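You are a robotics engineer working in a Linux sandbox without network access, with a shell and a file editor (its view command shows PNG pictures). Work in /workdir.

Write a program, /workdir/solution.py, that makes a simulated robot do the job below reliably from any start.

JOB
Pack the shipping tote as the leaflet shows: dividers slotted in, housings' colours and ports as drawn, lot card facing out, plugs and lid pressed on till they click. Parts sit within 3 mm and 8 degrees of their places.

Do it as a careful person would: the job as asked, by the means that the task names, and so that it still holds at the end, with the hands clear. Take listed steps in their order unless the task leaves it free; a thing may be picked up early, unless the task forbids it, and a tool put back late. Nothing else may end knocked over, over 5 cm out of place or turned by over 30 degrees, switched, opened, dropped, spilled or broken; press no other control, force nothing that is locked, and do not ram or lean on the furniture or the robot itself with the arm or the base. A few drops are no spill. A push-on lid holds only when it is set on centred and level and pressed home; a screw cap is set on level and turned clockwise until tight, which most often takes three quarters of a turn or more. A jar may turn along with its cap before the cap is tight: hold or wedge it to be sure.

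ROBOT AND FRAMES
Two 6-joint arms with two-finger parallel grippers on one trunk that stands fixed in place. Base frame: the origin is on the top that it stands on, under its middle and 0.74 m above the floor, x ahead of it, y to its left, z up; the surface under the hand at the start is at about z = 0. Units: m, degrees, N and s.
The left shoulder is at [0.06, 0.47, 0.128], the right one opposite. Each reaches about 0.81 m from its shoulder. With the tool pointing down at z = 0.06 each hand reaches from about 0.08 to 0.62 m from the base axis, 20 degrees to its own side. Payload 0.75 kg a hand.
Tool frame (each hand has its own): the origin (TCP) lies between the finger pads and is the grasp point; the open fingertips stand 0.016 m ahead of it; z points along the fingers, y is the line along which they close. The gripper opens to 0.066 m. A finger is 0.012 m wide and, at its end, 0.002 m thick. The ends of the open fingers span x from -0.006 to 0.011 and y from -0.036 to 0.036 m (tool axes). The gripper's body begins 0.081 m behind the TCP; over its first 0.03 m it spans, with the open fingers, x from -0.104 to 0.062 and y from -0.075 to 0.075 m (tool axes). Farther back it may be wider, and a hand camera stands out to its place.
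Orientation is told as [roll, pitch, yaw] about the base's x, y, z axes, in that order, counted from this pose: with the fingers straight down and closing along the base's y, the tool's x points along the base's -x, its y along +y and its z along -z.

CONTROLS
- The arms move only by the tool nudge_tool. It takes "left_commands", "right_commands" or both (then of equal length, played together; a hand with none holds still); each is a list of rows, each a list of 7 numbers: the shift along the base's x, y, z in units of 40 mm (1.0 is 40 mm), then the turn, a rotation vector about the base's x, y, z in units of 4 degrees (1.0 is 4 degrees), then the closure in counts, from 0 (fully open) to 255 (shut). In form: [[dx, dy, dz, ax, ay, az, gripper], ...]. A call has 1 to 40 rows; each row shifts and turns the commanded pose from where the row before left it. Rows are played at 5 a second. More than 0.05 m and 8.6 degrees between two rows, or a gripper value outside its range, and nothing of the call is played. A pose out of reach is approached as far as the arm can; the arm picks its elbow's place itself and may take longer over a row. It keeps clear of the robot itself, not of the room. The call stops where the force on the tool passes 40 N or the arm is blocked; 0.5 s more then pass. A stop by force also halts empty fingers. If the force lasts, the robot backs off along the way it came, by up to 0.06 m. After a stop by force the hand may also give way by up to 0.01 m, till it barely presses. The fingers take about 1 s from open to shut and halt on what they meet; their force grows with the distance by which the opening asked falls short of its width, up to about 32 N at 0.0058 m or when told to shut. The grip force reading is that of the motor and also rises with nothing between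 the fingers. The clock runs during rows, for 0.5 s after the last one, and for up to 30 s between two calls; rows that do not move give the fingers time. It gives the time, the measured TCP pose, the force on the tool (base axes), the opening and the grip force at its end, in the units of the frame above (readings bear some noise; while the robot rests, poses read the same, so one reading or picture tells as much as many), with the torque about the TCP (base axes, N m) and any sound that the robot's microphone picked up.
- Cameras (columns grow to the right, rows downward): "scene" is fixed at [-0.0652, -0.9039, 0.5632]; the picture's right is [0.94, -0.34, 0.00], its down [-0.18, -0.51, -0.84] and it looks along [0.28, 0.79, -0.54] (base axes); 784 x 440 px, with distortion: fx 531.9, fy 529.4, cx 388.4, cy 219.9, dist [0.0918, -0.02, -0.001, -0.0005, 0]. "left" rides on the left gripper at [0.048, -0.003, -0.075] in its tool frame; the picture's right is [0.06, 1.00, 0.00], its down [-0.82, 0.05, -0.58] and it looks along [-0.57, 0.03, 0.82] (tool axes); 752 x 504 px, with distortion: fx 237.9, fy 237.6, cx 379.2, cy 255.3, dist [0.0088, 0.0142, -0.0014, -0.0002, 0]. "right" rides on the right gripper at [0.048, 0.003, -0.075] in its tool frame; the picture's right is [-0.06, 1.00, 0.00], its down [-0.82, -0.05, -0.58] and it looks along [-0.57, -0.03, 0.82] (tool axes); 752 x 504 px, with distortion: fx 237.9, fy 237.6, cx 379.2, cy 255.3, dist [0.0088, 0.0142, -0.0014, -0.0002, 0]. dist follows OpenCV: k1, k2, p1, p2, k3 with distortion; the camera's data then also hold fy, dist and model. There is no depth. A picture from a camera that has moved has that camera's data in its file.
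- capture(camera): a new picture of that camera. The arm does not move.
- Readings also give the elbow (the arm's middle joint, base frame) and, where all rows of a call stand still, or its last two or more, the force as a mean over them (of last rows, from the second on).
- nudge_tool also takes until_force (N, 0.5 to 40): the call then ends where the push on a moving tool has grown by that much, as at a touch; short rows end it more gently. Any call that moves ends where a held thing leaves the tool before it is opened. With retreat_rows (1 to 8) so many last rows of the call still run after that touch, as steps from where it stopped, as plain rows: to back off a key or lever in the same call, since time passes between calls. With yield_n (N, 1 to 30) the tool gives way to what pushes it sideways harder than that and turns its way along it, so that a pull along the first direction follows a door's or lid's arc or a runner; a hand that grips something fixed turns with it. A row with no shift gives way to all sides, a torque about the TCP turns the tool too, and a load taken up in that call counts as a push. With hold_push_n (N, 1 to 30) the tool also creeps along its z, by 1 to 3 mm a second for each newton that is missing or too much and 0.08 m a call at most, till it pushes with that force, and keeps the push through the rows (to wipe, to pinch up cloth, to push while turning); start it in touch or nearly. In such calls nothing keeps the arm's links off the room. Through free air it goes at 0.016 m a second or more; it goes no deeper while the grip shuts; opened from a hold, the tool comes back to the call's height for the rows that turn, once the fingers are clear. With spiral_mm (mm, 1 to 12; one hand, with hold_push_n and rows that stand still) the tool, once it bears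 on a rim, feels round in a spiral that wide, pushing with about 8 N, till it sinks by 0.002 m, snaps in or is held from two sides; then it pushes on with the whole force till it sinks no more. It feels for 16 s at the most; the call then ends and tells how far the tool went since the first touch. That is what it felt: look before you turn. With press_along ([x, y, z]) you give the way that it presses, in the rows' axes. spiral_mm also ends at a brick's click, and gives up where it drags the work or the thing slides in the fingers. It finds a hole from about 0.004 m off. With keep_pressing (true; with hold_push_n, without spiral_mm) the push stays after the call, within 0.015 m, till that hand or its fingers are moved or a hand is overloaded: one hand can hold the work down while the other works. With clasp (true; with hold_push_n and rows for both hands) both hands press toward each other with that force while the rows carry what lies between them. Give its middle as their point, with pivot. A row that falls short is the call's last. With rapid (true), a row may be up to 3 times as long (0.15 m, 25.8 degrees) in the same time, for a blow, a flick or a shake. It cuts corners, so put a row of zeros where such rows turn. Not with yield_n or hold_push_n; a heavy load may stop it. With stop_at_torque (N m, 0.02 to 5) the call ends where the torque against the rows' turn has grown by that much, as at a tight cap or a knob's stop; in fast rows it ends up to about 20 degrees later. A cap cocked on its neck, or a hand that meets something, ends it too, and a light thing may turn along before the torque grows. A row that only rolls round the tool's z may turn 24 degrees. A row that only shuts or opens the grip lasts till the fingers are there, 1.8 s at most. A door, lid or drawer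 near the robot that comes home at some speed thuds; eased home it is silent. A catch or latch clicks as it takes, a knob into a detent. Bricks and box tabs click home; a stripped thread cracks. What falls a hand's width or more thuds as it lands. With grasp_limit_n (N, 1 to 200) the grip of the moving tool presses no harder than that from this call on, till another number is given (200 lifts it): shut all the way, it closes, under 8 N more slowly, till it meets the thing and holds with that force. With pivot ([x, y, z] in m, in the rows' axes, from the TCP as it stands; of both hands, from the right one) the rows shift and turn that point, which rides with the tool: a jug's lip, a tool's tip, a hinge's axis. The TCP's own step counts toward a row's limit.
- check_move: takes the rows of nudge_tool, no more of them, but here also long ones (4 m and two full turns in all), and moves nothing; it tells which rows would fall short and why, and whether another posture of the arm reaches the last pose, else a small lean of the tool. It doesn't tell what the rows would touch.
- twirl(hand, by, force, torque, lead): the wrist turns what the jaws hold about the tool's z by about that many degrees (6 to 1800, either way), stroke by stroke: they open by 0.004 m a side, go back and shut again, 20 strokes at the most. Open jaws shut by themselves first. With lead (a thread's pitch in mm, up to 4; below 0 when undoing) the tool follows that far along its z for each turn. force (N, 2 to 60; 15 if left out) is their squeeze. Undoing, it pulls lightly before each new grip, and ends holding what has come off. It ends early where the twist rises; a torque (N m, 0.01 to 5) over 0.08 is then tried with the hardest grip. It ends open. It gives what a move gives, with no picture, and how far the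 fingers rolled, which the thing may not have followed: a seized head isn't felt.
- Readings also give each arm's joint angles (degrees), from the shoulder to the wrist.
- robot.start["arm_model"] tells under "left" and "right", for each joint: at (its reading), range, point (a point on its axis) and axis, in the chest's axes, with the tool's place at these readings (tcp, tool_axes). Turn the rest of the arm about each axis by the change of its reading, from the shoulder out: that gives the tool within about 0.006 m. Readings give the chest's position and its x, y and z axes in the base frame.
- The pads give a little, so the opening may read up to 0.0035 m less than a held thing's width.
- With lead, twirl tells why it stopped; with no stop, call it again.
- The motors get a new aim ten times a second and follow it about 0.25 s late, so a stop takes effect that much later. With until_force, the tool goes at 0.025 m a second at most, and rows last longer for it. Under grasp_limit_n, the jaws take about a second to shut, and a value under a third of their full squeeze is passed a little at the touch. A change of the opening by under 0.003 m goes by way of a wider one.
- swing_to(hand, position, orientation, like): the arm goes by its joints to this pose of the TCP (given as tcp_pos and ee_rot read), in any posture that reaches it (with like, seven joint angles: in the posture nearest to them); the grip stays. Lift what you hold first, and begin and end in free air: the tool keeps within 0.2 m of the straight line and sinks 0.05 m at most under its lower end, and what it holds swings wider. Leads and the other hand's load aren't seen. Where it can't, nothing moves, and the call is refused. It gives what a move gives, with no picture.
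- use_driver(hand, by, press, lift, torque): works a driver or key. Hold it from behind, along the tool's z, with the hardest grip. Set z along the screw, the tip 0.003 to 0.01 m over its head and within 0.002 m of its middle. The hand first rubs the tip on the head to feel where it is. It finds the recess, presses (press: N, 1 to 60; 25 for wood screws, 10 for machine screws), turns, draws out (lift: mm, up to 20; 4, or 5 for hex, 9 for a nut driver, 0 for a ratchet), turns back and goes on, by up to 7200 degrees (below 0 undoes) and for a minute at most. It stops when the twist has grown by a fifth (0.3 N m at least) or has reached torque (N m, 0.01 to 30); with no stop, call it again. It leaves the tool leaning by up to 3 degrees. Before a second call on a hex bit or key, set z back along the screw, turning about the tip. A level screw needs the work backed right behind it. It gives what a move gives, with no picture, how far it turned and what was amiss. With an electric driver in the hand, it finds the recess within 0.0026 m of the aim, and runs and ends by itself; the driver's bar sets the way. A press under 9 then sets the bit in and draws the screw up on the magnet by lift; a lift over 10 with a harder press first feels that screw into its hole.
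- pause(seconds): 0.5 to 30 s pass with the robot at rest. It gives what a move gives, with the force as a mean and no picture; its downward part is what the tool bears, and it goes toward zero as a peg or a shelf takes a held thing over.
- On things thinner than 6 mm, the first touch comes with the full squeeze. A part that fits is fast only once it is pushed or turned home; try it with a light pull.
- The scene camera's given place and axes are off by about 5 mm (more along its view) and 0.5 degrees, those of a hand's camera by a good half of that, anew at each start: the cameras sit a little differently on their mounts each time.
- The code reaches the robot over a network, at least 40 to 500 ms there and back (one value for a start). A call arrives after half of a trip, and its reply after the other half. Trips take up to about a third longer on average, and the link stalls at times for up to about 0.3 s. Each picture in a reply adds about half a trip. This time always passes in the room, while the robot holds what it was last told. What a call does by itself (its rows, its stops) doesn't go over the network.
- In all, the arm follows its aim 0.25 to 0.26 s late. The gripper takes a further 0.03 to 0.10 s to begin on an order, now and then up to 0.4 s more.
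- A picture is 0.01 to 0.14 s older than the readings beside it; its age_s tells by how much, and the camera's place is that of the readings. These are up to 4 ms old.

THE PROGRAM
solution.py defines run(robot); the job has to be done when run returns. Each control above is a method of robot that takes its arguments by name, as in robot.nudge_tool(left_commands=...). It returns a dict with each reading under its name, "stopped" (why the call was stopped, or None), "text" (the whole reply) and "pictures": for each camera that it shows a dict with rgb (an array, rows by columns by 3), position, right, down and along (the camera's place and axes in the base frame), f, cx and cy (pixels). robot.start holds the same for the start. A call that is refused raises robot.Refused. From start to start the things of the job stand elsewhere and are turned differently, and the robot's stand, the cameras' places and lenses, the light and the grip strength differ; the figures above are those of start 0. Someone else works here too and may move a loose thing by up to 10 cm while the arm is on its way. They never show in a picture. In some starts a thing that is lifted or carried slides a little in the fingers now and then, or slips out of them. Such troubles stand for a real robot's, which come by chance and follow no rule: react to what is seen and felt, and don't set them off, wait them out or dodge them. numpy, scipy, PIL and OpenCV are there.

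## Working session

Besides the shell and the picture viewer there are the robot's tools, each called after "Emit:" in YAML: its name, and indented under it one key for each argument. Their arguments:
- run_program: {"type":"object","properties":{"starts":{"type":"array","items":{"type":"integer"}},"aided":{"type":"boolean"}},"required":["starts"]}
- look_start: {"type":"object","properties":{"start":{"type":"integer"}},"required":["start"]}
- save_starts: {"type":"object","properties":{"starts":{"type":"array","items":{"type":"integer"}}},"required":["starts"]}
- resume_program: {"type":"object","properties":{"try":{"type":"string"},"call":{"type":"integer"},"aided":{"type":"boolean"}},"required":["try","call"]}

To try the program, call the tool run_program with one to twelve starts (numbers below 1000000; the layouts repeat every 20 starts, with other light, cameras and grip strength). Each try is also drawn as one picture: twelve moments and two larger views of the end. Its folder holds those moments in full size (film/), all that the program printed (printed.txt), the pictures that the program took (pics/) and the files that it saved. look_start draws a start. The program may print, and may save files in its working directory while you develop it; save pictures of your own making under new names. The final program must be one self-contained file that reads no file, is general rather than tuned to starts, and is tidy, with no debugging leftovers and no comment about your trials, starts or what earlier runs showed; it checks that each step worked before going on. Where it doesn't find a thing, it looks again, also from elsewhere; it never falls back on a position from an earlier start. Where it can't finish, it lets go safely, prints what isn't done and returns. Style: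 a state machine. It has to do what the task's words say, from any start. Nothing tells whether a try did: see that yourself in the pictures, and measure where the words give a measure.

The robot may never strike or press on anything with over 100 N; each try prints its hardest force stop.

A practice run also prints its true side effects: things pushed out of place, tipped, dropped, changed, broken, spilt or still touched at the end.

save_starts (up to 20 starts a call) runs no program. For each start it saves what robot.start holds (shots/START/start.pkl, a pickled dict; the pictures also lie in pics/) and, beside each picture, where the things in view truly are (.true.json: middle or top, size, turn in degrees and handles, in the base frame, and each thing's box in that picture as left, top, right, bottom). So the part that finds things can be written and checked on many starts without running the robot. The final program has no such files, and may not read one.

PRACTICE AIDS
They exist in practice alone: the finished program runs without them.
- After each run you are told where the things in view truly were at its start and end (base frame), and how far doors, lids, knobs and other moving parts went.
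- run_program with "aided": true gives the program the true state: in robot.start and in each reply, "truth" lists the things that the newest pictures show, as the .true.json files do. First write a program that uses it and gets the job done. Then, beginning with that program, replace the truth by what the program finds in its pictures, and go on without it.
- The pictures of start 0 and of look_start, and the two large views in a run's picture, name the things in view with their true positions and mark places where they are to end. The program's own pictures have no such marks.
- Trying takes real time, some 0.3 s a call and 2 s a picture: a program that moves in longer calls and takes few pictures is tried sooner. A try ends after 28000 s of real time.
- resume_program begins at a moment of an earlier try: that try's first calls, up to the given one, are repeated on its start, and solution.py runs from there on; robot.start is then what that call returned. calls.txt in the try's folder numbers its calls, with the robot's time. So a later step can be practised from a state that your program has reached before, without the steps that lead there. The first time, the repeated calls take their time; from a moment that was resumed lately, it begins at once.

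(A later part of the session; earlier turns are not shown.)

```bash
cd /workdir && ./lg 023_start37 608 624 200; python3 - <<'E'
import sys;sys.path.insert(0,'dev')
from rp import *
L=recs('023_start37')
for n in range(620,640):
    r=L[n][2]
    if L[n][0]!='capture': print(n,r['right_tcp_pos'],r['right_ee_rot'],r['right_joint angles'],len(L[n][1].get('right_commands',[])))
E
```

```text
608 at [ 0.9 -0.5 -0.2 -1. -0.3 0.3] F [-0.7 -1. 3.9] w12.0 push
608 SEAT True {'feel': False}
612 tote right 0.98 195 [ 0.1 0.1 0. 0. -0. -0.1]
612 packed 1.00 41 [ 0.4 -0.2 -0.2 0.1 -0.6 0.1] 
612 packed 1.00 48 [ 0.7 -0.2 0.1 0.1 0.5 0.3] 
612 CHECK True 2
612 CHOOSE t=920 plug(202,-333,12 y105) [-89. 33.] right cost 5.0 lean 30 
614 measure right 0.98 42 [-0.5 0.6 -0.2 0. -0. 0. ] 
616 measure right 0.85 53 [-0.4 0.1 0.9 -0. -0. -0.1] 
618 grip 12.0
620 at [-1.9 -3.5 45.2 -0.7 -1.4 0.4] F [ 0.5 1.3 -0.4] w12.2 
621 tote right 1.00 184 [-0.2 0. -0. 0. -0. 0.1]
621 held right 0.82 37 [ 1.6 -0.3 -0. -0.4 -5.3 0. ] 
621 packed 0.97 93 [-0.8 0.5 0.4 0.2 0.2 0. ] 
622 at [ 2.2 2.1 15.6 -0.1 0.1 -0.6] F [0.6 1. 1.5] w12.2 
623 tote right 0.99 152 [-0. -0.2 0.2 -0.1 0. -0. ]
623 held right 0.84 37 [-0.6 0.1 0.9 -0.3 -3.1 -0. ] 
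623 packed 0.95 102 [-0.1 0.1 0.3 0.2 0.2 -0.1] 
624 at [-0.3 0.4 12.2 -0.2 0.6 -0. ] F [-1.7 -4.8 -0.4] w12.2 
620 [0.3032, 0.1556, 0.0861] [-1.2, -25.9, 65.8] [69.6, 57.8, 0.0, 26.9, -3.0, 69.6, 4.4] 17
622 [0.3083, 0.152, 0.0567] [-1.0, -25.1, 65.1] [69.0, 57.8, 0.0, 32.3, -2.9, 65.1, 4.7] 5
624 [0.3065, 0.1542, 0.0531] [-0.4, -24.8, 65.3] [69.0, 59.0, 0.0, 30.5, -2.2, 65.9, 4.2] 4
625 [0.3071, 0.156, 0.053] [-0.4, -25.1, 65.3] [69.0, 59.5, 0.0, 29.5, -2.1, 66.0, 4.2] 3
626 [0.3069, 0.1552, 0.0495] [-0.4, -24.8, 65.3] [69.0, 59.4, 0.0, 30.3, -2.1, 65.6, 4.2] 3
627 [0.306, 0.1547, 0.0476] [0.2, -24.6, 65.0] [68.9, 59.4, 0.0, 30.6, -1.6, 65.5, 4.2] 3
628 [0.3046, 0.1574, 0.0539] [-1.0, -25.2, 65.6] [69.5, 59.6, 0.0, 29.3, -2.9, 66.1, 4.7] 3
629 [0.3046, 0.1562, 0.0518] [-1.1, -24.9, 65.6] [69.5, 59.5, 0.0, 29.8, -3.0, 66.0, 4.7] 3
630 [0.3061, 0.1547, 0.0467] [-1.3, -24.5, 65.6] [69.3, 59.7, 0.0, 30.3, -3.1, 65.8, 4.6] 4
631 [0.3062, 0.1552, 0.0458] [-1.3, -24.5, 65.6] [69.3, 59.7, 0.0, 30.3, -3.1, 65.6, 4.6] 3
632 [0.305, 0.1525, 0.041] [-1.4, -23.6, 65.8] [69.4, 59.9, 0.0, 30.6, -3.1, 66.0, 4.5] 7
633 [0.3047, 0.1525, 0.0415] [-1.3, -23.6, 65.7] [69.4, 60.0, 0.0, 30.3, -3.0, 66.3, 4.5] 3
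634 [0.3058, 0.1515, 0.0395] [-1.7, -23.4, 65.9] [69.3, 59.8, 0.0, 31.1, -3.3, 65.8, 4.5] 2
635 [0.2965, 0.1238, 0.0396] [-2.6, -13.9, 66.5] [69.3, 61.5, 0.0, 25.7, -3.3, 79.1, 3.3] 8
636 [0.3039, 0.1184, 0.0397] [-2.4, -13.4, 65.1] [68.5, 61.0, 0.0, 26.7, -3.2, 79.1, 3.9] 2
638 [0.4134, -0.0768, 0.0446] [-4.1, 3.5, 43.5] [49.4, 43.2, 0.0, 58.8, -3.7, 81.9, 6.5] 19
639 [0.4064, -0.0668, 0.0824] [-3.9, 4.8, 44.2] [50.6, 43.8, 0.0, 50.6, -3.3, 91.0, 6.3] 6
```

```bash
cd /workdir && cat > dev/s1.py <<'E'
"for each carry: how the part moved in the tool's axes, by the truth"
import sys;sys.path.insert(0,'/workdir/dev')
from rp import *
from scipy.spatial.transform import Rotation as Ro
np.set_printoptions(precision=1,suppress=True,linewidth=200)
tot={}
for run in sys.argv[1:]:
    try: L=recs(run)
    except Exception: continue
    out=[]
    for a in ('left','right'):
        cur=None
        for n,(mm,k,r) in enumerate(L):
            if mm!='nudge_tool' or a+'_commands' not in k: continue
            shut=k[a+'_commands'][-1][6]>254;w=r[a+'_width']
            p=np.array(r[a+'_tcp_pos']);R=Ro.from_euler('xyz',r[a+'_ee_rot'],degrees=True).as_matrix()
            T=[t for t in r.get('truth',[]) if any(x in t['name'] for x in ('purp','oran','plug','divid','card','lid')) and not any(x in t['name'] for x in ('rack','holder','tray','stand'))]
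            if cur is None and shut and w>0.0005 and T:
                t=min(T,key=lambda t:np.linalg.norm(t['centre']-p));cur=dict(name=t['name'],n=n,seq=[],lost=False,w=w)
            if cur and (not shut or w<0.45*cur['w']):
                cur['lost']=shut;key=cur['name'].split()[-1] if 'housing' not in cur['name'] else 'housing'
                S=np.array(cur['seq']) if cur['seq'] else np.zeros((1,5));mv=np.abs(S[:,3]-S[0,3]).max()
                tt=tot.setdefault(round(cur['w']*1e3/3),[0,0,0]);tt[0]+=1;tt[1]+=shut;tt[2]+=mv>2.5 and not shut
                if shut or mv>2.5: out.append('  %d %s w%.0f %s dz %s tilt %s'%(cur['n'],cur['name'][:12],cur['w']*1e3,'LOST at %d'%n if shut else '',(S[:,3]-S[0,3])[:6],S[:6,4]))
                cur=None
            elif cur:
                T=[t for t in T if t['name']==cur['name']]
                if T:
                    t=min(T,key=lambda t:np.linalg.norm(t['centre']-p));d=R.T@(t['centre']-p)*1e3
                    if np.linalg.norm(d)<90: cur['seq'].append([n,*d,t['tilt']])
    if out: print(run);print('\n'.join(out))
print({k*3:v for k,v in tot.items()})
E
python3 dev/s1.py $(ls runs | grep -E '^02[0-3]')
```

```text
021_start10
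  228 short divide w27  dz [ 0.  55.2 53.6 52.3 57.1 59.5] tilt [0. 0. 0. 0. 0. 0.]
  315 short divide w27 LOST at 316 dz [0.] tilt [0.]
  331 short divide w27  dz [ 0.   2.8  3.2  8.6  9.2 11.1] tilt [0. 0. 0. 0. 0. 0.]
  469 port plug w13  dz [ 0.  -0.2  1.8  1.9  3.4  3.6] tilt [ 3.  3. 88. 82. 96. 96.]
  388 port plug w12  dz [0.  3.1 4.2 4.8 3.3 4.9] tilt [0. 0. 0. 0. 0. 0.]
  488 port plug w12  dz [0.  1.2 1.1 1.4 1.2 0.8] tilt [0. 0. 1. 1. 1. 1.]
021_start11
  173 short divide w27  dz [ 0.  -3.3 -6.  -6.5 -6.8 -1.2] tilt [0. 0. 0. 0. 0. 0.]
  241 short divide w27  dz [ 0.  56.1 56.3 56.4 56.5 58.9] tilt [0. 0. 0. 0. 0. 0.]
  293 port plug w27 LOST at 327 dz [0.] tilt [0.]
021_start12
  636 port plug w12  dz [0.  0.6 0.9 1.6 2.1 2.7] tilt [ 6.  6.  4. 21. 16. 18.]
  725 port plug w11 LOST at 881 dz [ 0.  -0.1 -4.1 -3.4 -3.  -2.9] tilt [79. 80.  9.  4.  9. 10.]
  352 port plug w12  dz [  0.  -55.4] tilt [0. 0.]
021_start14
  86 short divide w2  dz [ 0.   0.4 -1.7 -2.1 -2.6 -1.4] tilt [0. 1. 1. 1. 1. 2.]
  527 port plug w12  dz [ 0.   3.4 10.4 11.5 11.9 16.9] tilt [0. 0. 0. 0. 0. 0.]
  635 port plug w17  dz [ 0.   1.3 -0.8 -1.3  3.7 -1.3] tilt [0. 0. 0. 0. 2. 0.]
  159 port plug w27  dz [ 0.   1.2  6.9  7.1  7.4 10.4] tilt [0. 0. 0. 0. 0. 0.]
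021_start15
  131 short divide w2  dz [ 0.   0.  -3.3 -3.3 -3.1 -3.8] tilt [0. 1. 3. 1. 1. 1.]
  197 short divide w27 LOST at 198 dz [0.] tilt [0.]
  215 short divide w28  dz [ 0.  -4.8 -6.7 -7.  -2.6  0.8] tilt [0. 0. 0. 0. 0. 0.]
  467 short divide w28  dz [ 0.  61.4 59.  58.6 64.7 67.2] tilt [0. 0. 0. 0. 0. 0.]
  783 tote lid w17 LOST at 785 dz [ 0.  -0.2] tilt [0. 1.]
  243 port plug w27  dz [ 0.  34.8 37.2 37.9 38.  38.1] tilt [0. 0. 0. 0. 0. 0.]
  539 port plug w12  dz [ 0.   6.5  6.6  7.5 10.3 10.9] tilt [1. 1. 1. 1. 1. 1.]
021_start16
  107 short divide w2  dz [ 0.  -0.1  5.6  5.5  5.6  4.9] tilt [4. 4. 2. 1. 0. 0.]
  145 short divide w2  dz [ 0.  -0.3 10.9 12.3 12.  10.9] tilt [0. 0. 2. 1. 1. 5.]
  215 long divider w27  dz [ 0.  61.2 64.9 65.  65.3 65.1] tilt [0. 0. 0. 0. 0. 0.]
  368 port plug w27 LOST at 375 dz [0.] tilt [0.]
021_start18
  271 port plug w28  dz [  0.  -46.4] tilt [0. 0.]
021_start9
  137 short divide w2  dz [ 0.  -0.4  1.7  1.4  2.   2.1] tilt [0. 1. 1. 1. 1. 1.]
  266 short divide w27  dz [0.  3.5 3.7 4.4 9.5 9.8] tilt [0. 0. 0. 0. 0. 0.]
  359 short divide w27  dz [ 0.   3.9  5.5 11.1 13.1 12.2] tilt [0. 0. 0. 0. 0. 0.]
  679 port plug w12  dz [ 0.   0.4 -2.   9.4 10.1 10.1] tilt [  2.   2.  76. 149. 156. 156.]
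  334 short divide w27  dz [ 0.  37.6 -4.5] tilt [0. 0. 0.]
  417 port plug w12  dz [  0.  -17.6 -11.9 -12.1  -8.1  -7. ] tilt [0. 0. 0. 0. 0. 0.]
  551 port plug w14  dz [ 0.  -0.1  2.3  2.3  2.9  2. ] tilt [1. 1. 1. 2. 3. 2.]
022_start12
  1710 lot card w2  dz [ 0.   0.3 -2.5 -2.2 -1.8 -2.1] tilt [4. 8. 7. 1. 1. 1.]
  372 port plug w12  dz [  0.  -55.8 -15.5 -10.1  -9.8 -10.1] tilt [0. 0. 0. 0. 0. 0.]
022_start14
  575 port plug w17  dz [0.  2.5 1.  6.  6.2 8.1] tilt [0. 0. 0. 0. 0. 0.]
  210 port plug w27  dz [  0.  -15.9 -15.8 -15.6 -12.9 -14.6] tilt [0. 0. 0. 0. 0. 0.]
  454 port plug w12  dz [ 0.  37.4 41.9 45.  46.7 50.9] tilt [1. 1. 1. 0. 0. 0.]
023_start20
  184 short divide w27  dz [ 0.  -4.1 -4.6 -7.  -8.6 -6.6] tilt [0. 0. 0. 0. 0. 0.]
  319 short divide w27  dz [ 0.  49.2 54.  56.2 51.2 52.6] tilt [0. 0. 0. 0. 0. 0.]
  521 port plug w17  dz [ 0.  -4.4  3.3  3.9  4.1  5.3] tilt [0. 0. 0. 0. 0. 0.]
  343 port plug w12  dz [ 0.  -0.2 -3.3 -3.6 -3.1 -3.8] tilt [1. 1. 1. 1. 1. 1.]
  364 port plug w12  dz [ 0.  -0.5 -3.6 -4.6 -4.  -4.2] tilt [1. 1. 2. 0. 0. 0.]
  387 port plug w12  dz [ 0.   0.5 -4.3 -4.  -4.4 -4.9] tilt [1. 1. 1. 1. 1. 1.]
  412 port plug w12  dz [  0.  -14.1 -12.5 -12.5  -9.8  -7.7] tilt [0. 0. 0. 0. 0. 0.]
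  462 port plug w13  dz [ 0.  -0.9 -3.7 -3.8 -3.7 -3.6] tilt [1. 1. 1. 2. 2. 1.]
023_start21
  214 port plug w27  dz [  0.  -14.3  -9.2  -9.1  -9.1  -9. ] tilt [0. 0. 0. 0. 0. 0.]
  328 port plug w12  dz [  0.  -53.8] tilt [0. 0.]
  472 port plug w13  dz [ 0.  -0.4 -7.2 -8.1 -7.7] tilt [93. 92.  1.  2.  2.]
023_start22
  667 port plug w17  dz [ 0.  -0.5  1.4  4.   8.  12. ] tilt [0. 0. 0. 0. 0. 0.]
  341 port plug w28  dz [0.  1.7 2.8 2.8 3. ] tilt [0. 0. 0. 0. 0.]
  428 short divide w14  dz [0.  3.5 5.5 2.5 4.6 6.7] tilt [0. 0. 0. 0. 0. 0.]
  455 port plug w12  dz [ 0.   0.6 -4.3 -4.1 -4.7 -4.2] tilt [0. 1. 0. 1. 0. 1.]
  481 port plug w12  dz [ 0.  -0.3 -7.9 -7.8 -7.6 -7.7] tilt [0. 0. 0. 2. 2. 2.]
  505 port plug w12  dz [ 0.  -0.4 -2.8 -3.3 -2.7 -2.5] tilt [0. 0. 1. 0. 1. 1.]
023_start23
  66 long divider w2  dz [ 0.   0.1 -4.4 -4.7 -4.3 -5.2] tilt [1. 1. 2. 0. 1. 1.]
  134 short divide w2  dz [ 0.  -0.7  3.1  2.8  2.7  3.1] tilt [0. 1. 2. 1. 1. 7.]
  270 short divide w28  dz [ 0.   3.4  9.2 10.4 10.5] tilt [0. 0. 0. 0. 0.]
  332 short divide w27  dz [ 0.   4.1  4.7  4.9  5.7 10.2] tilt [0. 0. 0. 0. 0. 0.]
  620 port plug w17  dz [ 0.   3.9  7.5 10.3 15.6 15.3] tilt [0. 0. 0. 0. 0. 0.]
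  170 port plug w27  dz [  0.  -11.5  -5.6  -4.9  -5.3] tilt [0. 0. 0. 0. 0.]
  481 port plug w13  dz [ 0.  -0.3  1.2  1.7  3.8  6. ] tilt [0. 0. 0. 0. 0. 0.]
023_start24
  364 port plug w59  dz [0.  1.6 1.7 2.1 2.9] tilt [0. 0. 0. 0. 0.]
  679 port plug w17  dz [0.  1.6 1.9 2.8 4.8 5.4] tilt [0. 0. 0. 0. 0. 0.]
  180 port plug w27 LOST at 182 dz [0.] tilt [0.]
  202 port plug w27 LOST at 204 dz [0.] tilt [0.]
  248 port plug w59  dz [0. 5.] tilt [0. 0.]
  292 short divide w27 LOST at 296 dz [0.] tilt [0.]
  620 port plug w12  dz [ 0.  -1.7  1.6  3.9  9.   9.2] tilt [1. 1. 1. 1. 1. 1.]
023_start26
  239 short divide w27  dz [0.  2.9 5.7 5.5 2.2 1.7] tilt [0. 0. 0. 0. 0. 0.]
  692 port plug w17  dz [0.  5.1 5.9 7.3 7.5 6. ] tilt [1. 1. 1. 1. 1. 1.]
  362 port plug w12  dz [0.  3.  4.5 7.5 6.8 6.3] tilt [0. 0. 0. 0. 0. 0.]
  387 port plug w12  dz [ 0.  -0.7 -3.  -3.7 -3.  -3.4] tilt [1. 1. 1. 1. 2. 2.]
  413 port plug w12  dz [ 0.   0.  -2.3 -2.4 -3.6 -3. ] tilt [ 1.  1.  3.  1. 32. 44.]
  483 port plug w12  dz [ 0.  -0.7 -2.4 -2.7 -2.1 -2.2] tilt [1. 1. 2. 1. 1. 1.]
  531 port plug w12  dz [ 0.  -1.  -2.5 -2.3 -2.7 -2.8] tilt [2. 2. 2. 2. 2. 1.]
023_start27
  296 short divide w27  dz [0.  1.  1.2 2.  7.3 8.6] tilt [0. 0. 0. 0. 0. 0.]
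  318 port plug w12  dz [ 0.  -0.3 -2.5 -1.9 -2.7 -2.9] tilt [1. 1. 0. 2. 2. 2.]
  346 port plug w12  dz [ 0.   0.3 -4.5 -3.6 -3.4 -3.5] tilt [3. 3. 3. 2. 2. 2.]
  372 port plug w12  dz [  0.  -17.9 -17.2 -16.9 -16.8 -13.8] tilt [0. 0. 0. 0. 0. 0.]
  395 port plug w12  dz [ 0.  -0.1 -2.8 -1.8 -2.3 -2.6] tilt [0. 0. 1. 1. 1. 1.]
  419 port plug w12  dz [ 0.  -0.3 -9.9 -8.9 -0.1 -5.7] tilt [ 2.  2. 27. 32. 38. 20.]
  470 port plug w12  dz [ 0.   0.1 -4.8 -3.7 -4.3 -4.7] tilt [0. 1. 2. 2. 2. 2.]
  513 port plug w14  dz [ 0.  -0.6 -7.  -6.5 -6.1] tilt [94. 95.  5.  4.  4.]
023_start28
  93 short divide w2  dz [0.  0.3 2.4 2.5 2.9 2.7] tilt [0. 1. 1. 1. 1. 1.]
  132 short divide w2  dz [ 0.  -0.8  3.1  3.7  3.3  2.8] tilt [1. 1. 2. 1. 1. 2.]
  195 long divider w27  dz [ 0.  60.4 63.8 65.2 65.4 65.5] tilt [0. 0. 0. 0. 0. 0.]
  237 short divide w27  dz [ 0.  54.6 57.2 58.6 55.4 62.6] tilt [0. 0. 0. 0. 0. 0.]
  323 short divide w27  dz [ 0.   3.3  4.1  9.7 11.5 11.5] tilt [0. 0. 0. 0. 0. 0.]
  524 port plug w17  dz [ 0.   6.2  9.9 13.4 16.6 16.8] tilt [0. 0. 0. 0. 0. 0.]
  344 port plug w12  dz [ 0.  -0.9 -2.9 -3.3 -3.5 -3.1] tilt [2. 2. 2. 1. 1. 1.]
  370 port plug w12  dz [ 0.   0.1 -2.3 -2.1 -2.8 -2.4] tilt [2. 2. 2. 2. 1. 1.]
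  390 port plug w12  dz [ 0.  -0.7 -4.1 -4.2 -4.4 -3.6] tilt [1. 1. 1. 1. 1. 1.]
  419 port plug w12  dz [0.  3.4 4.8 5.8 7.4 8.9] tilt [0. 0. 0. 0. 0. 0.]
  442 port plug w12  dz [ 0.  -0.5 -4.1 -3.5 -3.3 -3.6] tilt [1. 2. 2. 0. 0. 1.]
023_start33
  115 short divide w2  dz [ 0.   1.4 -0.5 -0.7 -3.  -3.6] tilt [1. 1. 2. 1. 4. 4.]
  573 lot card w1  dz [ 0.   0.7  0.4  0.6 -0.3  0.4] tilt [0. 0. 2. 0. 1. 1.]
  458 port plug w12  dz [ 0.  -0.   4.1  4.1  4.7  4.5] tilt [0. 0. 1. 2. 2. 2.]
023_start37
  64 long divider w2  dz [ 0.  -0.5 -2.3 -2.9 -3.1 -2.3] tilt [1. 1. 1. 1. 1. 1.]
  99 short divide w2  dz [ 0.   0.1 -4.1 -3.6 -3.4 -3.6] tilt [0. 1. 2. 0. 1. 1.]
  133 short divide w2  dz [ 0.   0.3 -4.6 -5.  -4.4 -4.6] tilt [1. 1. 2. 0. 1. 1.]
  226 long divider w27  dz [ 0.  -3.7 -6.5 -1.3  1.6  1.9] tilt [0. 0. 0. 0. 0. 0.]
  301 port plug w27 LOST at 302 dz [0.] tilt [0.]
  323 port plug w28 LOST at 325 dz [0.] tilt [0.]
  464 lot card w60 LOST at 466 dz [0.] tilt [0.]
  661 lot card w1  dz [ 0.   0.  -4.  -4.2 -4.  -4.5] tilt [1. 1. 2. 1. 1. 1.]
  188 short divide w27  dz [ 0.  40.1 42.5 46.7 46.7 51.7] tilt [0. 0. 0. 0. 0. 0.]
  503 port plug w12  dz [  0.  -55.3] tilt [0. 0.]
  618 port plug w12  dz [0.  0.  4.4 3.6 4.2 4.2] tilt [1. 1. 0. 1. 1. 1.]
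{3: [62, 0, np.int64(14)], 27: [137, 9, np.int64(28)], 12: [107, 1, np.int64(42)], 0: [18, 0, np.int64(2)], 18: [14, 1, np.int64(8)], 60: [8, 1, np.int64(2)], 15: [5, 0, np.int64(3)]}
```

```bash
cd /workdir && python3 - <<'E'
import sys;sys.path.insert(0,'dev')
from rp import *
np.set_printoptions(precision=1,suppress=True,linewidth=200)
L=recs('023_start24');print({t['name'] for r in L[:200] for t in r[2].get('truth',[])})
print([t for t in L[180][2]['truth'] if 'hous' in t['name']][:1])
for run,ns in (('023_start24',(180,202,292)),('023_start37',(301,323,464)),('021_start10',(315,)),('021_start15',(197,)),('021_start16',(368,))):
    L=recs(run)
    for n0 in ns:
        a='left' if 'left_commands' in L[n0][1] else 'right';print(run,a)
        for n in range(n0,n0+8):
            mm,k,r=L[n]
            if mm!='nudge_tool': continue
            p=np.array(r[a+'_tcp_pos']);T=[t for t in r['truth'] if 'hous' in t['name']]
            t=min(T,key=lambda t:np.linalg.norm(t['centre']-p))
            print('  ',n,len(k.get(a+'_commands',[])),'rows',p*1e3,(t['centre']-p)*1e3,t['tilt'],'w',r[a+'_width'],r[a+'_grip_force'],(r['stopped'] or '')[:18])
            if r[a+'_width']<0.02: break
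E
```

```text
{'shipping tote', 'port plug', 'valve housing', 'lot card', 'short divider', 'long divider'}
[{'name': 'valve housing', 'centre': [0.284, -0.229, 0.011], 'size': [0.06, 0.028, 0.022], 'yaw': -70.0, 'tilt': 0, 'foot_top_z': [0.0, 0.022]}]
023_start24 right
   180 2 rows [ 346.1 -215.3   27.9] [ -2.1   1.3 -16.9] 0 w 0.0274 33.2 
   181 6 rows [ 347.  -214.6   82.4] [ -2.    1.6 -16.4] 0 w 0.0274 32.6 
   182 11 rows [314.1 -21.4 138.7] [  96.9  -87.6 -127.7] 180 w 0.0 22.5 stopped in row 9 (
023_start24 right
   202 2 rows [ 285.8 -235.5   28.5] [ -2.8   6.5 -17.5] 0 w 0.027 33.1 
   203 6 rows [ 287.2 -234.6   85.4] [-79.2 -19.4 -61.4] 84 w 0.0194 0.1 
023_start24 right
   292 2 rows [ 410.1 -112.1   27.2] [  0.9   4.1 -16.2] 180 w 0.0274 32.9 
   293 6 rows [ 410.5 -111.1   78. ] [  0.5   3.1 -16. ] 180 w 0.0274 33.5 
   294 15 rows [121.  142.   79.6] [ -4.    7.  -12.6] 180 w 0.0274 33.0 
   296 7 rows [132.8 141.3  35.3] [-11.8   8.7 -24.3] 180 w 0.0 22.2 
023_start37 left
   301 2 rows [ 84.  -92.2  38.6] [ -8.   -8.8 -25.6] 0 w 0.0272 32.7 
   302 6 rows [ 85.  -94.4 100.5] [ 55.   35.4 -88.5] 179 w 0.0 26.0 
023_start37 left
   323 2 rows [146.1 -52.1  34.3] [ -6.1  -7.9 -23.3] 180 w 0.0276 33.3 
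   324 6 rows [146.4 -52.7  86.7] [ -5.4  -8.3 -22.7] 180 w 0.0276 33.1 
   325 15 rows [ 90.8 218.9 216.3] [  28.2 -157.9 -205.3] 180 w 0.0 23.3 stopped in row 11 
023_start37 left
   464 2 rows [ 55.2 193.   37.9] [-10.2   8.  -23.9] 90 w 0.0596 32.7 
   465 6 rows [ 56.5 193.6  93.1] [-10.5   5.4 -25.1] 90 w 0.0596 33.3 
   466 32 rows [ 50.6 195.4  87.8] [ -4.6   5.6 -76.8] 0 w 0.0 25.4 stopped in row 32 
021_start10 left
   315 2 rows [425.2  34.2  31.3] [  1.8   5.8 -20.3] 0 w 0.0271 32.8 
   316 6 rows [426.2  32.6  83.9] [-10.2  17.4 -72.9] 0 w 0.0 7.2 
021_start15 left
   197 2 rows [459.7 168.5  29.2] [ -2.7  -0.5 -18.2] 0 w 0.0272 26.1 
   198 6 rows [460.2 168.1  82.6] [-12.2  -4.1 -71.6] 0 w 0.0 19.1 
021_start16 right
   368 2 rows [ 108.3 -187.9   26.8] [ -3.3  -4.1 -15.8] 0 w 0.0274 33.2 
   369 6 rows [ 108.  -188.4   84.9] [ -4.   -4.6 -15.9] 0 w 0.0274 33.2 
   370 21 rows [182.7 164.7  82.3] [  2.3   2.3 -18.3] 3 w 0.0274 33.1 
   372 6 rows [183.8 165.1  47.8] [  2.2   2.9 -17.8] 1 w 0.0274 32.9 
   374 6 rows [183.4 164.7  94.6] [  1.6   2.3 -17.6] 1 w 0.0274 33.0 
   375 20 rows [ 306.1 -424.3  220.2] [-106.1  -47.7 -203.2] 95 w 0.0054 0.1 
```

```bash
cd /workdir && for r in $(ls runs | grep ^023); do awk '/grip 2[678]/{f=1;next} f&&/held/{sub(/.*\[ */,"");printf "%s ", $3; f=0}' runs/$r/log.txt; echo; done; ./lg 023_start37 294 303 150; ./lg 023_start24 295 299 260
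```

```text
1.2 2.9 -0.1 1.2 1.1 0.7 0.7 
0.5 0.7 0.2 1.1 0.5 -0.4 0.3 
0.5 0.2 -0.5 0.6 0.3 1.7 0.9 1.6 
-0.3 0.9 1.2 1. 0.5 2.8 
'stopped row 1.2 0.3 -1.5 1.2 0.8 1.3 -2.1 
1.1 1.3 -0. 1.1 0.6 1.3 5.3 
-1. 0.9 4.2 1. 1.1 -2.7 0.2 
1. 0.8 1.1 1.2 1. 1.3 0. 0.7 
0.2 0. -0. 1.5 -0.1 0.1 
1.4 -0.5 2.6 1.4 0.7 1.1 'stopped -1.9 2.8 0.1 
295 measure left 0.85 84 [-0. -1.1 2.6 0.1 0.3 -0. ] 
297 measure left 0.87 118 [-0.1 -0. 0.2 0. 0. -0.1] 
301 grip 27.2
302 PRINT pick: the orange housing slipped out of the fingers
295 held right 1.00 89 [ 0. 0. -1.5 -0.7 0.2 0.3] 
296 PRINT set_down: the purple housing slipped out of the fingers
297 TEXT ['stopped in row 1 (right hand): the held thing left the tool; the commanded pose is now the measured one']
297 PRINT recover: the right arm was stopped: stopped in row 1 (right hand): the held thing left the tool; the commanded pose is now the measured one
```

```bash
cd /workdir && cat > /tmp/e.py <<'E'
import sys;sys.path.insert(0,'/workdir')
from ed import *
sub('50','''        self.opening = reply[f"{self.name}_width"]
''','''        self.opening = reply[f"{self.name}_width"]
        self.squeeze = reply[f"{self.name}_grip_force"]
''','''        return self.held is not None and self.opening < 0.45 * self.held.width
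''','''        return bool(self.held) and (self.opening < 0.45 * self.held.width or self.squeeze < 2)
''','''    def mishaps_near(self, q):
''','''    def nearest(self, pose):
        """The posture for a pose, with the tool leaning where the arm is too short for it."""
        axis = unit(np.cross(pose[:3, 2], pose[:3, 3] - self.shoulder))
        for angle in np.arange(40) * DEG:
            q = self.posture(turned_about(pose, pose[:3, 3], axis * angle))
            if q[2] > self.LOW[2]:
                break
        return np.clip(q, self.LOW, self.HIGH)

    def mishaps_near(self, q):
''','''        return [np.clip(self.posture(shift(*step[:3] * s) @ turned_about(
            start, start[:3, 3], step[3:] * s)), self.LOW, self.HIGH) for s in shares]
''','''        return [self.nearest(shift(*step[:3] * s) @ turned_about(start, start[:3, 3], step[3:] * s))
                for s in shares]
''')
sub('80','''        high = [np.clip(arm.posture(raised(self.scene.calibration.tool(arm.name, q), 0.05)),
                        arm.LOW, arm.HIGH) for q in (arm.q, goal)]
''','''        high = [arm.nearest(raised(self.scene.calibration.tool(arm.name, q), 0.05))
                for q in (arm.q, goal)]
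''','''        """Lifts a hand that is down among the things."""
        if self.room(arm, [arm.q], self.scene.obstacles())[0] < 8 * MM:
            arm.move(raised(arm.tool, HOVER), 0.08)

    def park(self, arm):
        home = self.home(arm)
        if abs(arm.q - home)[:5].max() > 8 * DEG:
            arm.follow(self.route(arm, home) or [home])
''','''        """Lifts a hand that is down among the things."""
        for _ in range(2):
            if self.room(arm, [arm.q], self.scene.obstacles())[0] < 8 * MM:
                arm.move(raised(arm.tool, HOVER), 0.08)

    def go(self, arm, goal):
        """Takes an arm to a posture by a free route; tells if there is one."""
        self.withdraw(arm)
        if arm.held is None:
            arm.asked_opening = WIDEST
        route = self.route(arm, goal)
        if route:
            arm.follow(route)
        return bool(route)

    def park(self, arm):
        home = self.home(arm)
        if abs(arm.q - home)[:5].max() > 8 * DEG and not self.go(arm, home):
            raise Trouble(f"the {arm.name} hand has no way back")
''','''        if arm.held is None:
            arm.asked_opening = WIDEST
        route = self.route(arm, goal)
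        if route:
            arm.follow(route)
        return bool(route)

    def view_from(''','''        return self.go(arm, goal)

    def view_from(''')
sub('88','''            seen.append((len(viewers) == 1 if hidden else self.scene.follow_tote(viewer, view),
                         self.measure_held(arm, viewer, view)))
            if place.carrier:
                self.measure_packed(view, self.scene.filled[place.carrier],
                                    (0.7, 0.7, 0.2), (0.3, 0.3, 1))
''','''            tracked = len(viewers) == 1 if hidden else self.scene.follow_tote(viewer, view)
            if place.carrier:
                housing = self.scene.filled[place.carrier]
                self.measure_packed(view, housing, (0.7, 0.7, 0.2), (0.3, 0.3, 1))
                # The port mirrors the plug's red, which would spoil the plug's outline.
                view.cover(apply(self.scene.tote @ housing.pose, PORT + 5 * MM * compass(12)), 2)
            seen.append((tracked, self.measure_held(arm, viewer, view)))
''','''apply(housing.pose, (PORT_X, 0, 0.022))[:2]''','''apply(housing.pose, PORT)[:2]''',
'''            raise Trouble("the tote has moved")
        return target @ inverse(leg.arm.held.pose)
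''','''            raise Trouble("the tote has moved")
        return self.holding(leg, target)

    @staticmethod
    def holding(leg, pose):
        """The tool's pose when the held part has this one."""
        if length(as_step(leg.arm.held.pose @ leg.grasp)[3:]) > 9 * DEG:
            raise Trouble(f"the {leg.shape.name} has turned in the fingers")
        return pose @ inverse(leg.arm.held.pose)
''','''        """Stands the held part on the table, if its place there is still free."""
        arm = leg.arm
        self.hover(arm, leg.target @ inverse(arm.held.pose))
        self.measure_held(arm, arm, self.scene.look(arm))
        goal, foot = leg.target @ inverse(arm.held.pose), arm.held.pose[:3, 3]
''','''        """Stands the held part on the table."""
        arm = leg.arm
        self.hover(arm, self.holding(leg, leg.target))
        self.measure_held(arm, arm, self.scene.look(arm))
        goal, foot = self.holding(leg, leg.target), arm.held.pose[:3, 3]
''','''        arm.touch_down(4 * MM if leg.slides or np.ptp(part.corners[:, 2]) < 6 * MM else 0)
''','''        flat = leg.slides or np.ptp(part.corners[:, 2]) < 6 * MM
        arm.touch_down(4 * MM if flat else arm.tool[2, 3] - goal[2, 3] - 0.5 * MM)
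''','''carrier.pose @ shift(PORT_X, 0, 0.016)''','''carrier.pose @ shift(*PORT - PLUG_STEM * UP)''')
sub('20','''circle(PORT_X / MM, 22,''','''circle(PORT[0] / MM, 22,''','''PORT_X = -0.013''','''PORT = np.array([-13, 0, 22]) * MM''')
sub('90','''            if arm.lost_load:
                arm.held = None
''','''            if arm.lost_load:
                self.scene.leads.append(([arm.held.shape], arm.tool[:3, 3]))
                arm.held = None
                arm.grip(0)
''')
E
python3 /tmp/e.py; grep -n PORT_X src/* dev/*.py | grep -v core.py | head; python3 build.py dev/wrap.py dev/x4.py; cat ev judge
```

```text
#!/bin/bash
# ev run... : compact story
for r in "$@"; do echo "== $r"; python3 - $r <<'P'
import sys,re
o=[]
for l in open('/workdir/runs/%s/log.txt'%sys.argv[1]):
    w=l.split()
    if 'CHOOSE' in l: o.append('\n%s %s %s%s c%s l%s%s%s:'%(w[0],w[2],w[3][:4],'L' if ' left ' in l else 'R',w[w.index('cost')+1],w[w.index('lean')+1],' PASS' if 'PASS' in l else ' RELAY'*('RELAY' in l),' FALLEN'*('FALLEN' in l)))
    elif 'SEAT' in l: o.append('S' if 'SEAT True' in l else 's%s'%w[0])
    elif 'CHECK' in l: o.append('ok' if 'CHECK True' in l else 'BAD%s'%w[0])
    elif 'PRINT' in l: o.append('[%s %s]'%(w[0],' '.join(w[2:])[:48]))
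    elif 'EXAMINE' in l: o.append('EX%s%s'%(w[0],'-' if 'False' in l else '+'))
    elif 'NOTE' in l: o.append('<%s>'%' '.join(w[:1]+w[2:]))
    elif 'FAIL' in l and w[1] in('held','measure','packed'): o.append(w[1][0]+'!'+w[0])
    elif 'Traceback' in l or 'Error' in l: o.append(l)
s=' '.join(o)
s=re.sub(r'\n(\d+) t=\d+ (....[LR]) c\S+ l\d+: S ok',r' \2',s)
s=re.sub(r' t=\d+','',s).replace(' slipped out of the fing',' SLIP').replace(' housing','').replace('\n','| ')
print(s.replace('  ',' '))
P
done
#!/usr/bin/env python3
# judge run... : worst true offsets at the last sight of each packed thing, and the tote's way
import sys;sys.path.insert(0,'/workdir/dev')
from rp import *
P={'long divider':[(0,0,25)],'short divider':[(x,0,25) for x in(-38,38)],'valve housing':[(x,y,15) for x in(-76,0,76) for y in(-33,33)],'port plug':[(x-13,y,31) for x in(-76,0,76) for y in(-33,33)],'lot card':[(0,-80.2,28)],'tote lid':[(0,0,57)]}
for run in sys.argv[1:]:
    L=recs(run);last={};way=[];prev=None
    for n,(m,k,r) in enumerate(L):
        T=r.get('truth',[]);to=[t for t in T if t['name']=='shipping tote']
        if not to: continue
        to=to[0];c=np.array(to['centre'])*1e3;a=np.radians(to['yaw'])
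        if prev is not None and np.linalg.norm(c-prev)>7: way.append('%d:%.0f'%(n,np.linalg.norm(c-prev)))
        prev=c
        for s in (1,-1):
            R=s*np.array([[np.cos(a),np.sin(a)],[-np.sin(a),np.cos(a)]])
            for t in T:
                for p in P.get(t['name'],[]):
                    x=np.array(t['centre'])*1e3;d=np.r_[R@(x-c)[:2]-(0,8.9),x[2]]-p
                    if np.linalg.norm(d)<8: last.setdefault(s,{})[t['name'],p]=(np.linalg.norm(d),t['tilt'],n)
    b=max(last.values(),key=lambda d:sum(v[0]<3 for v in d.values())) if last else {}
    print(run[4:],' '.join('%s%s %.1f/%d'%(nm.split()[0][:4],'' if len(v)==len(P[nm]) else '(%d!)'%len(v),max([x[0] for x in v]+[0]),max([x[1] for x in v]+[0])) for nm in P for v in [[b[k] for k in b if k[0]==nm]]),'| tote moves',*way)
```

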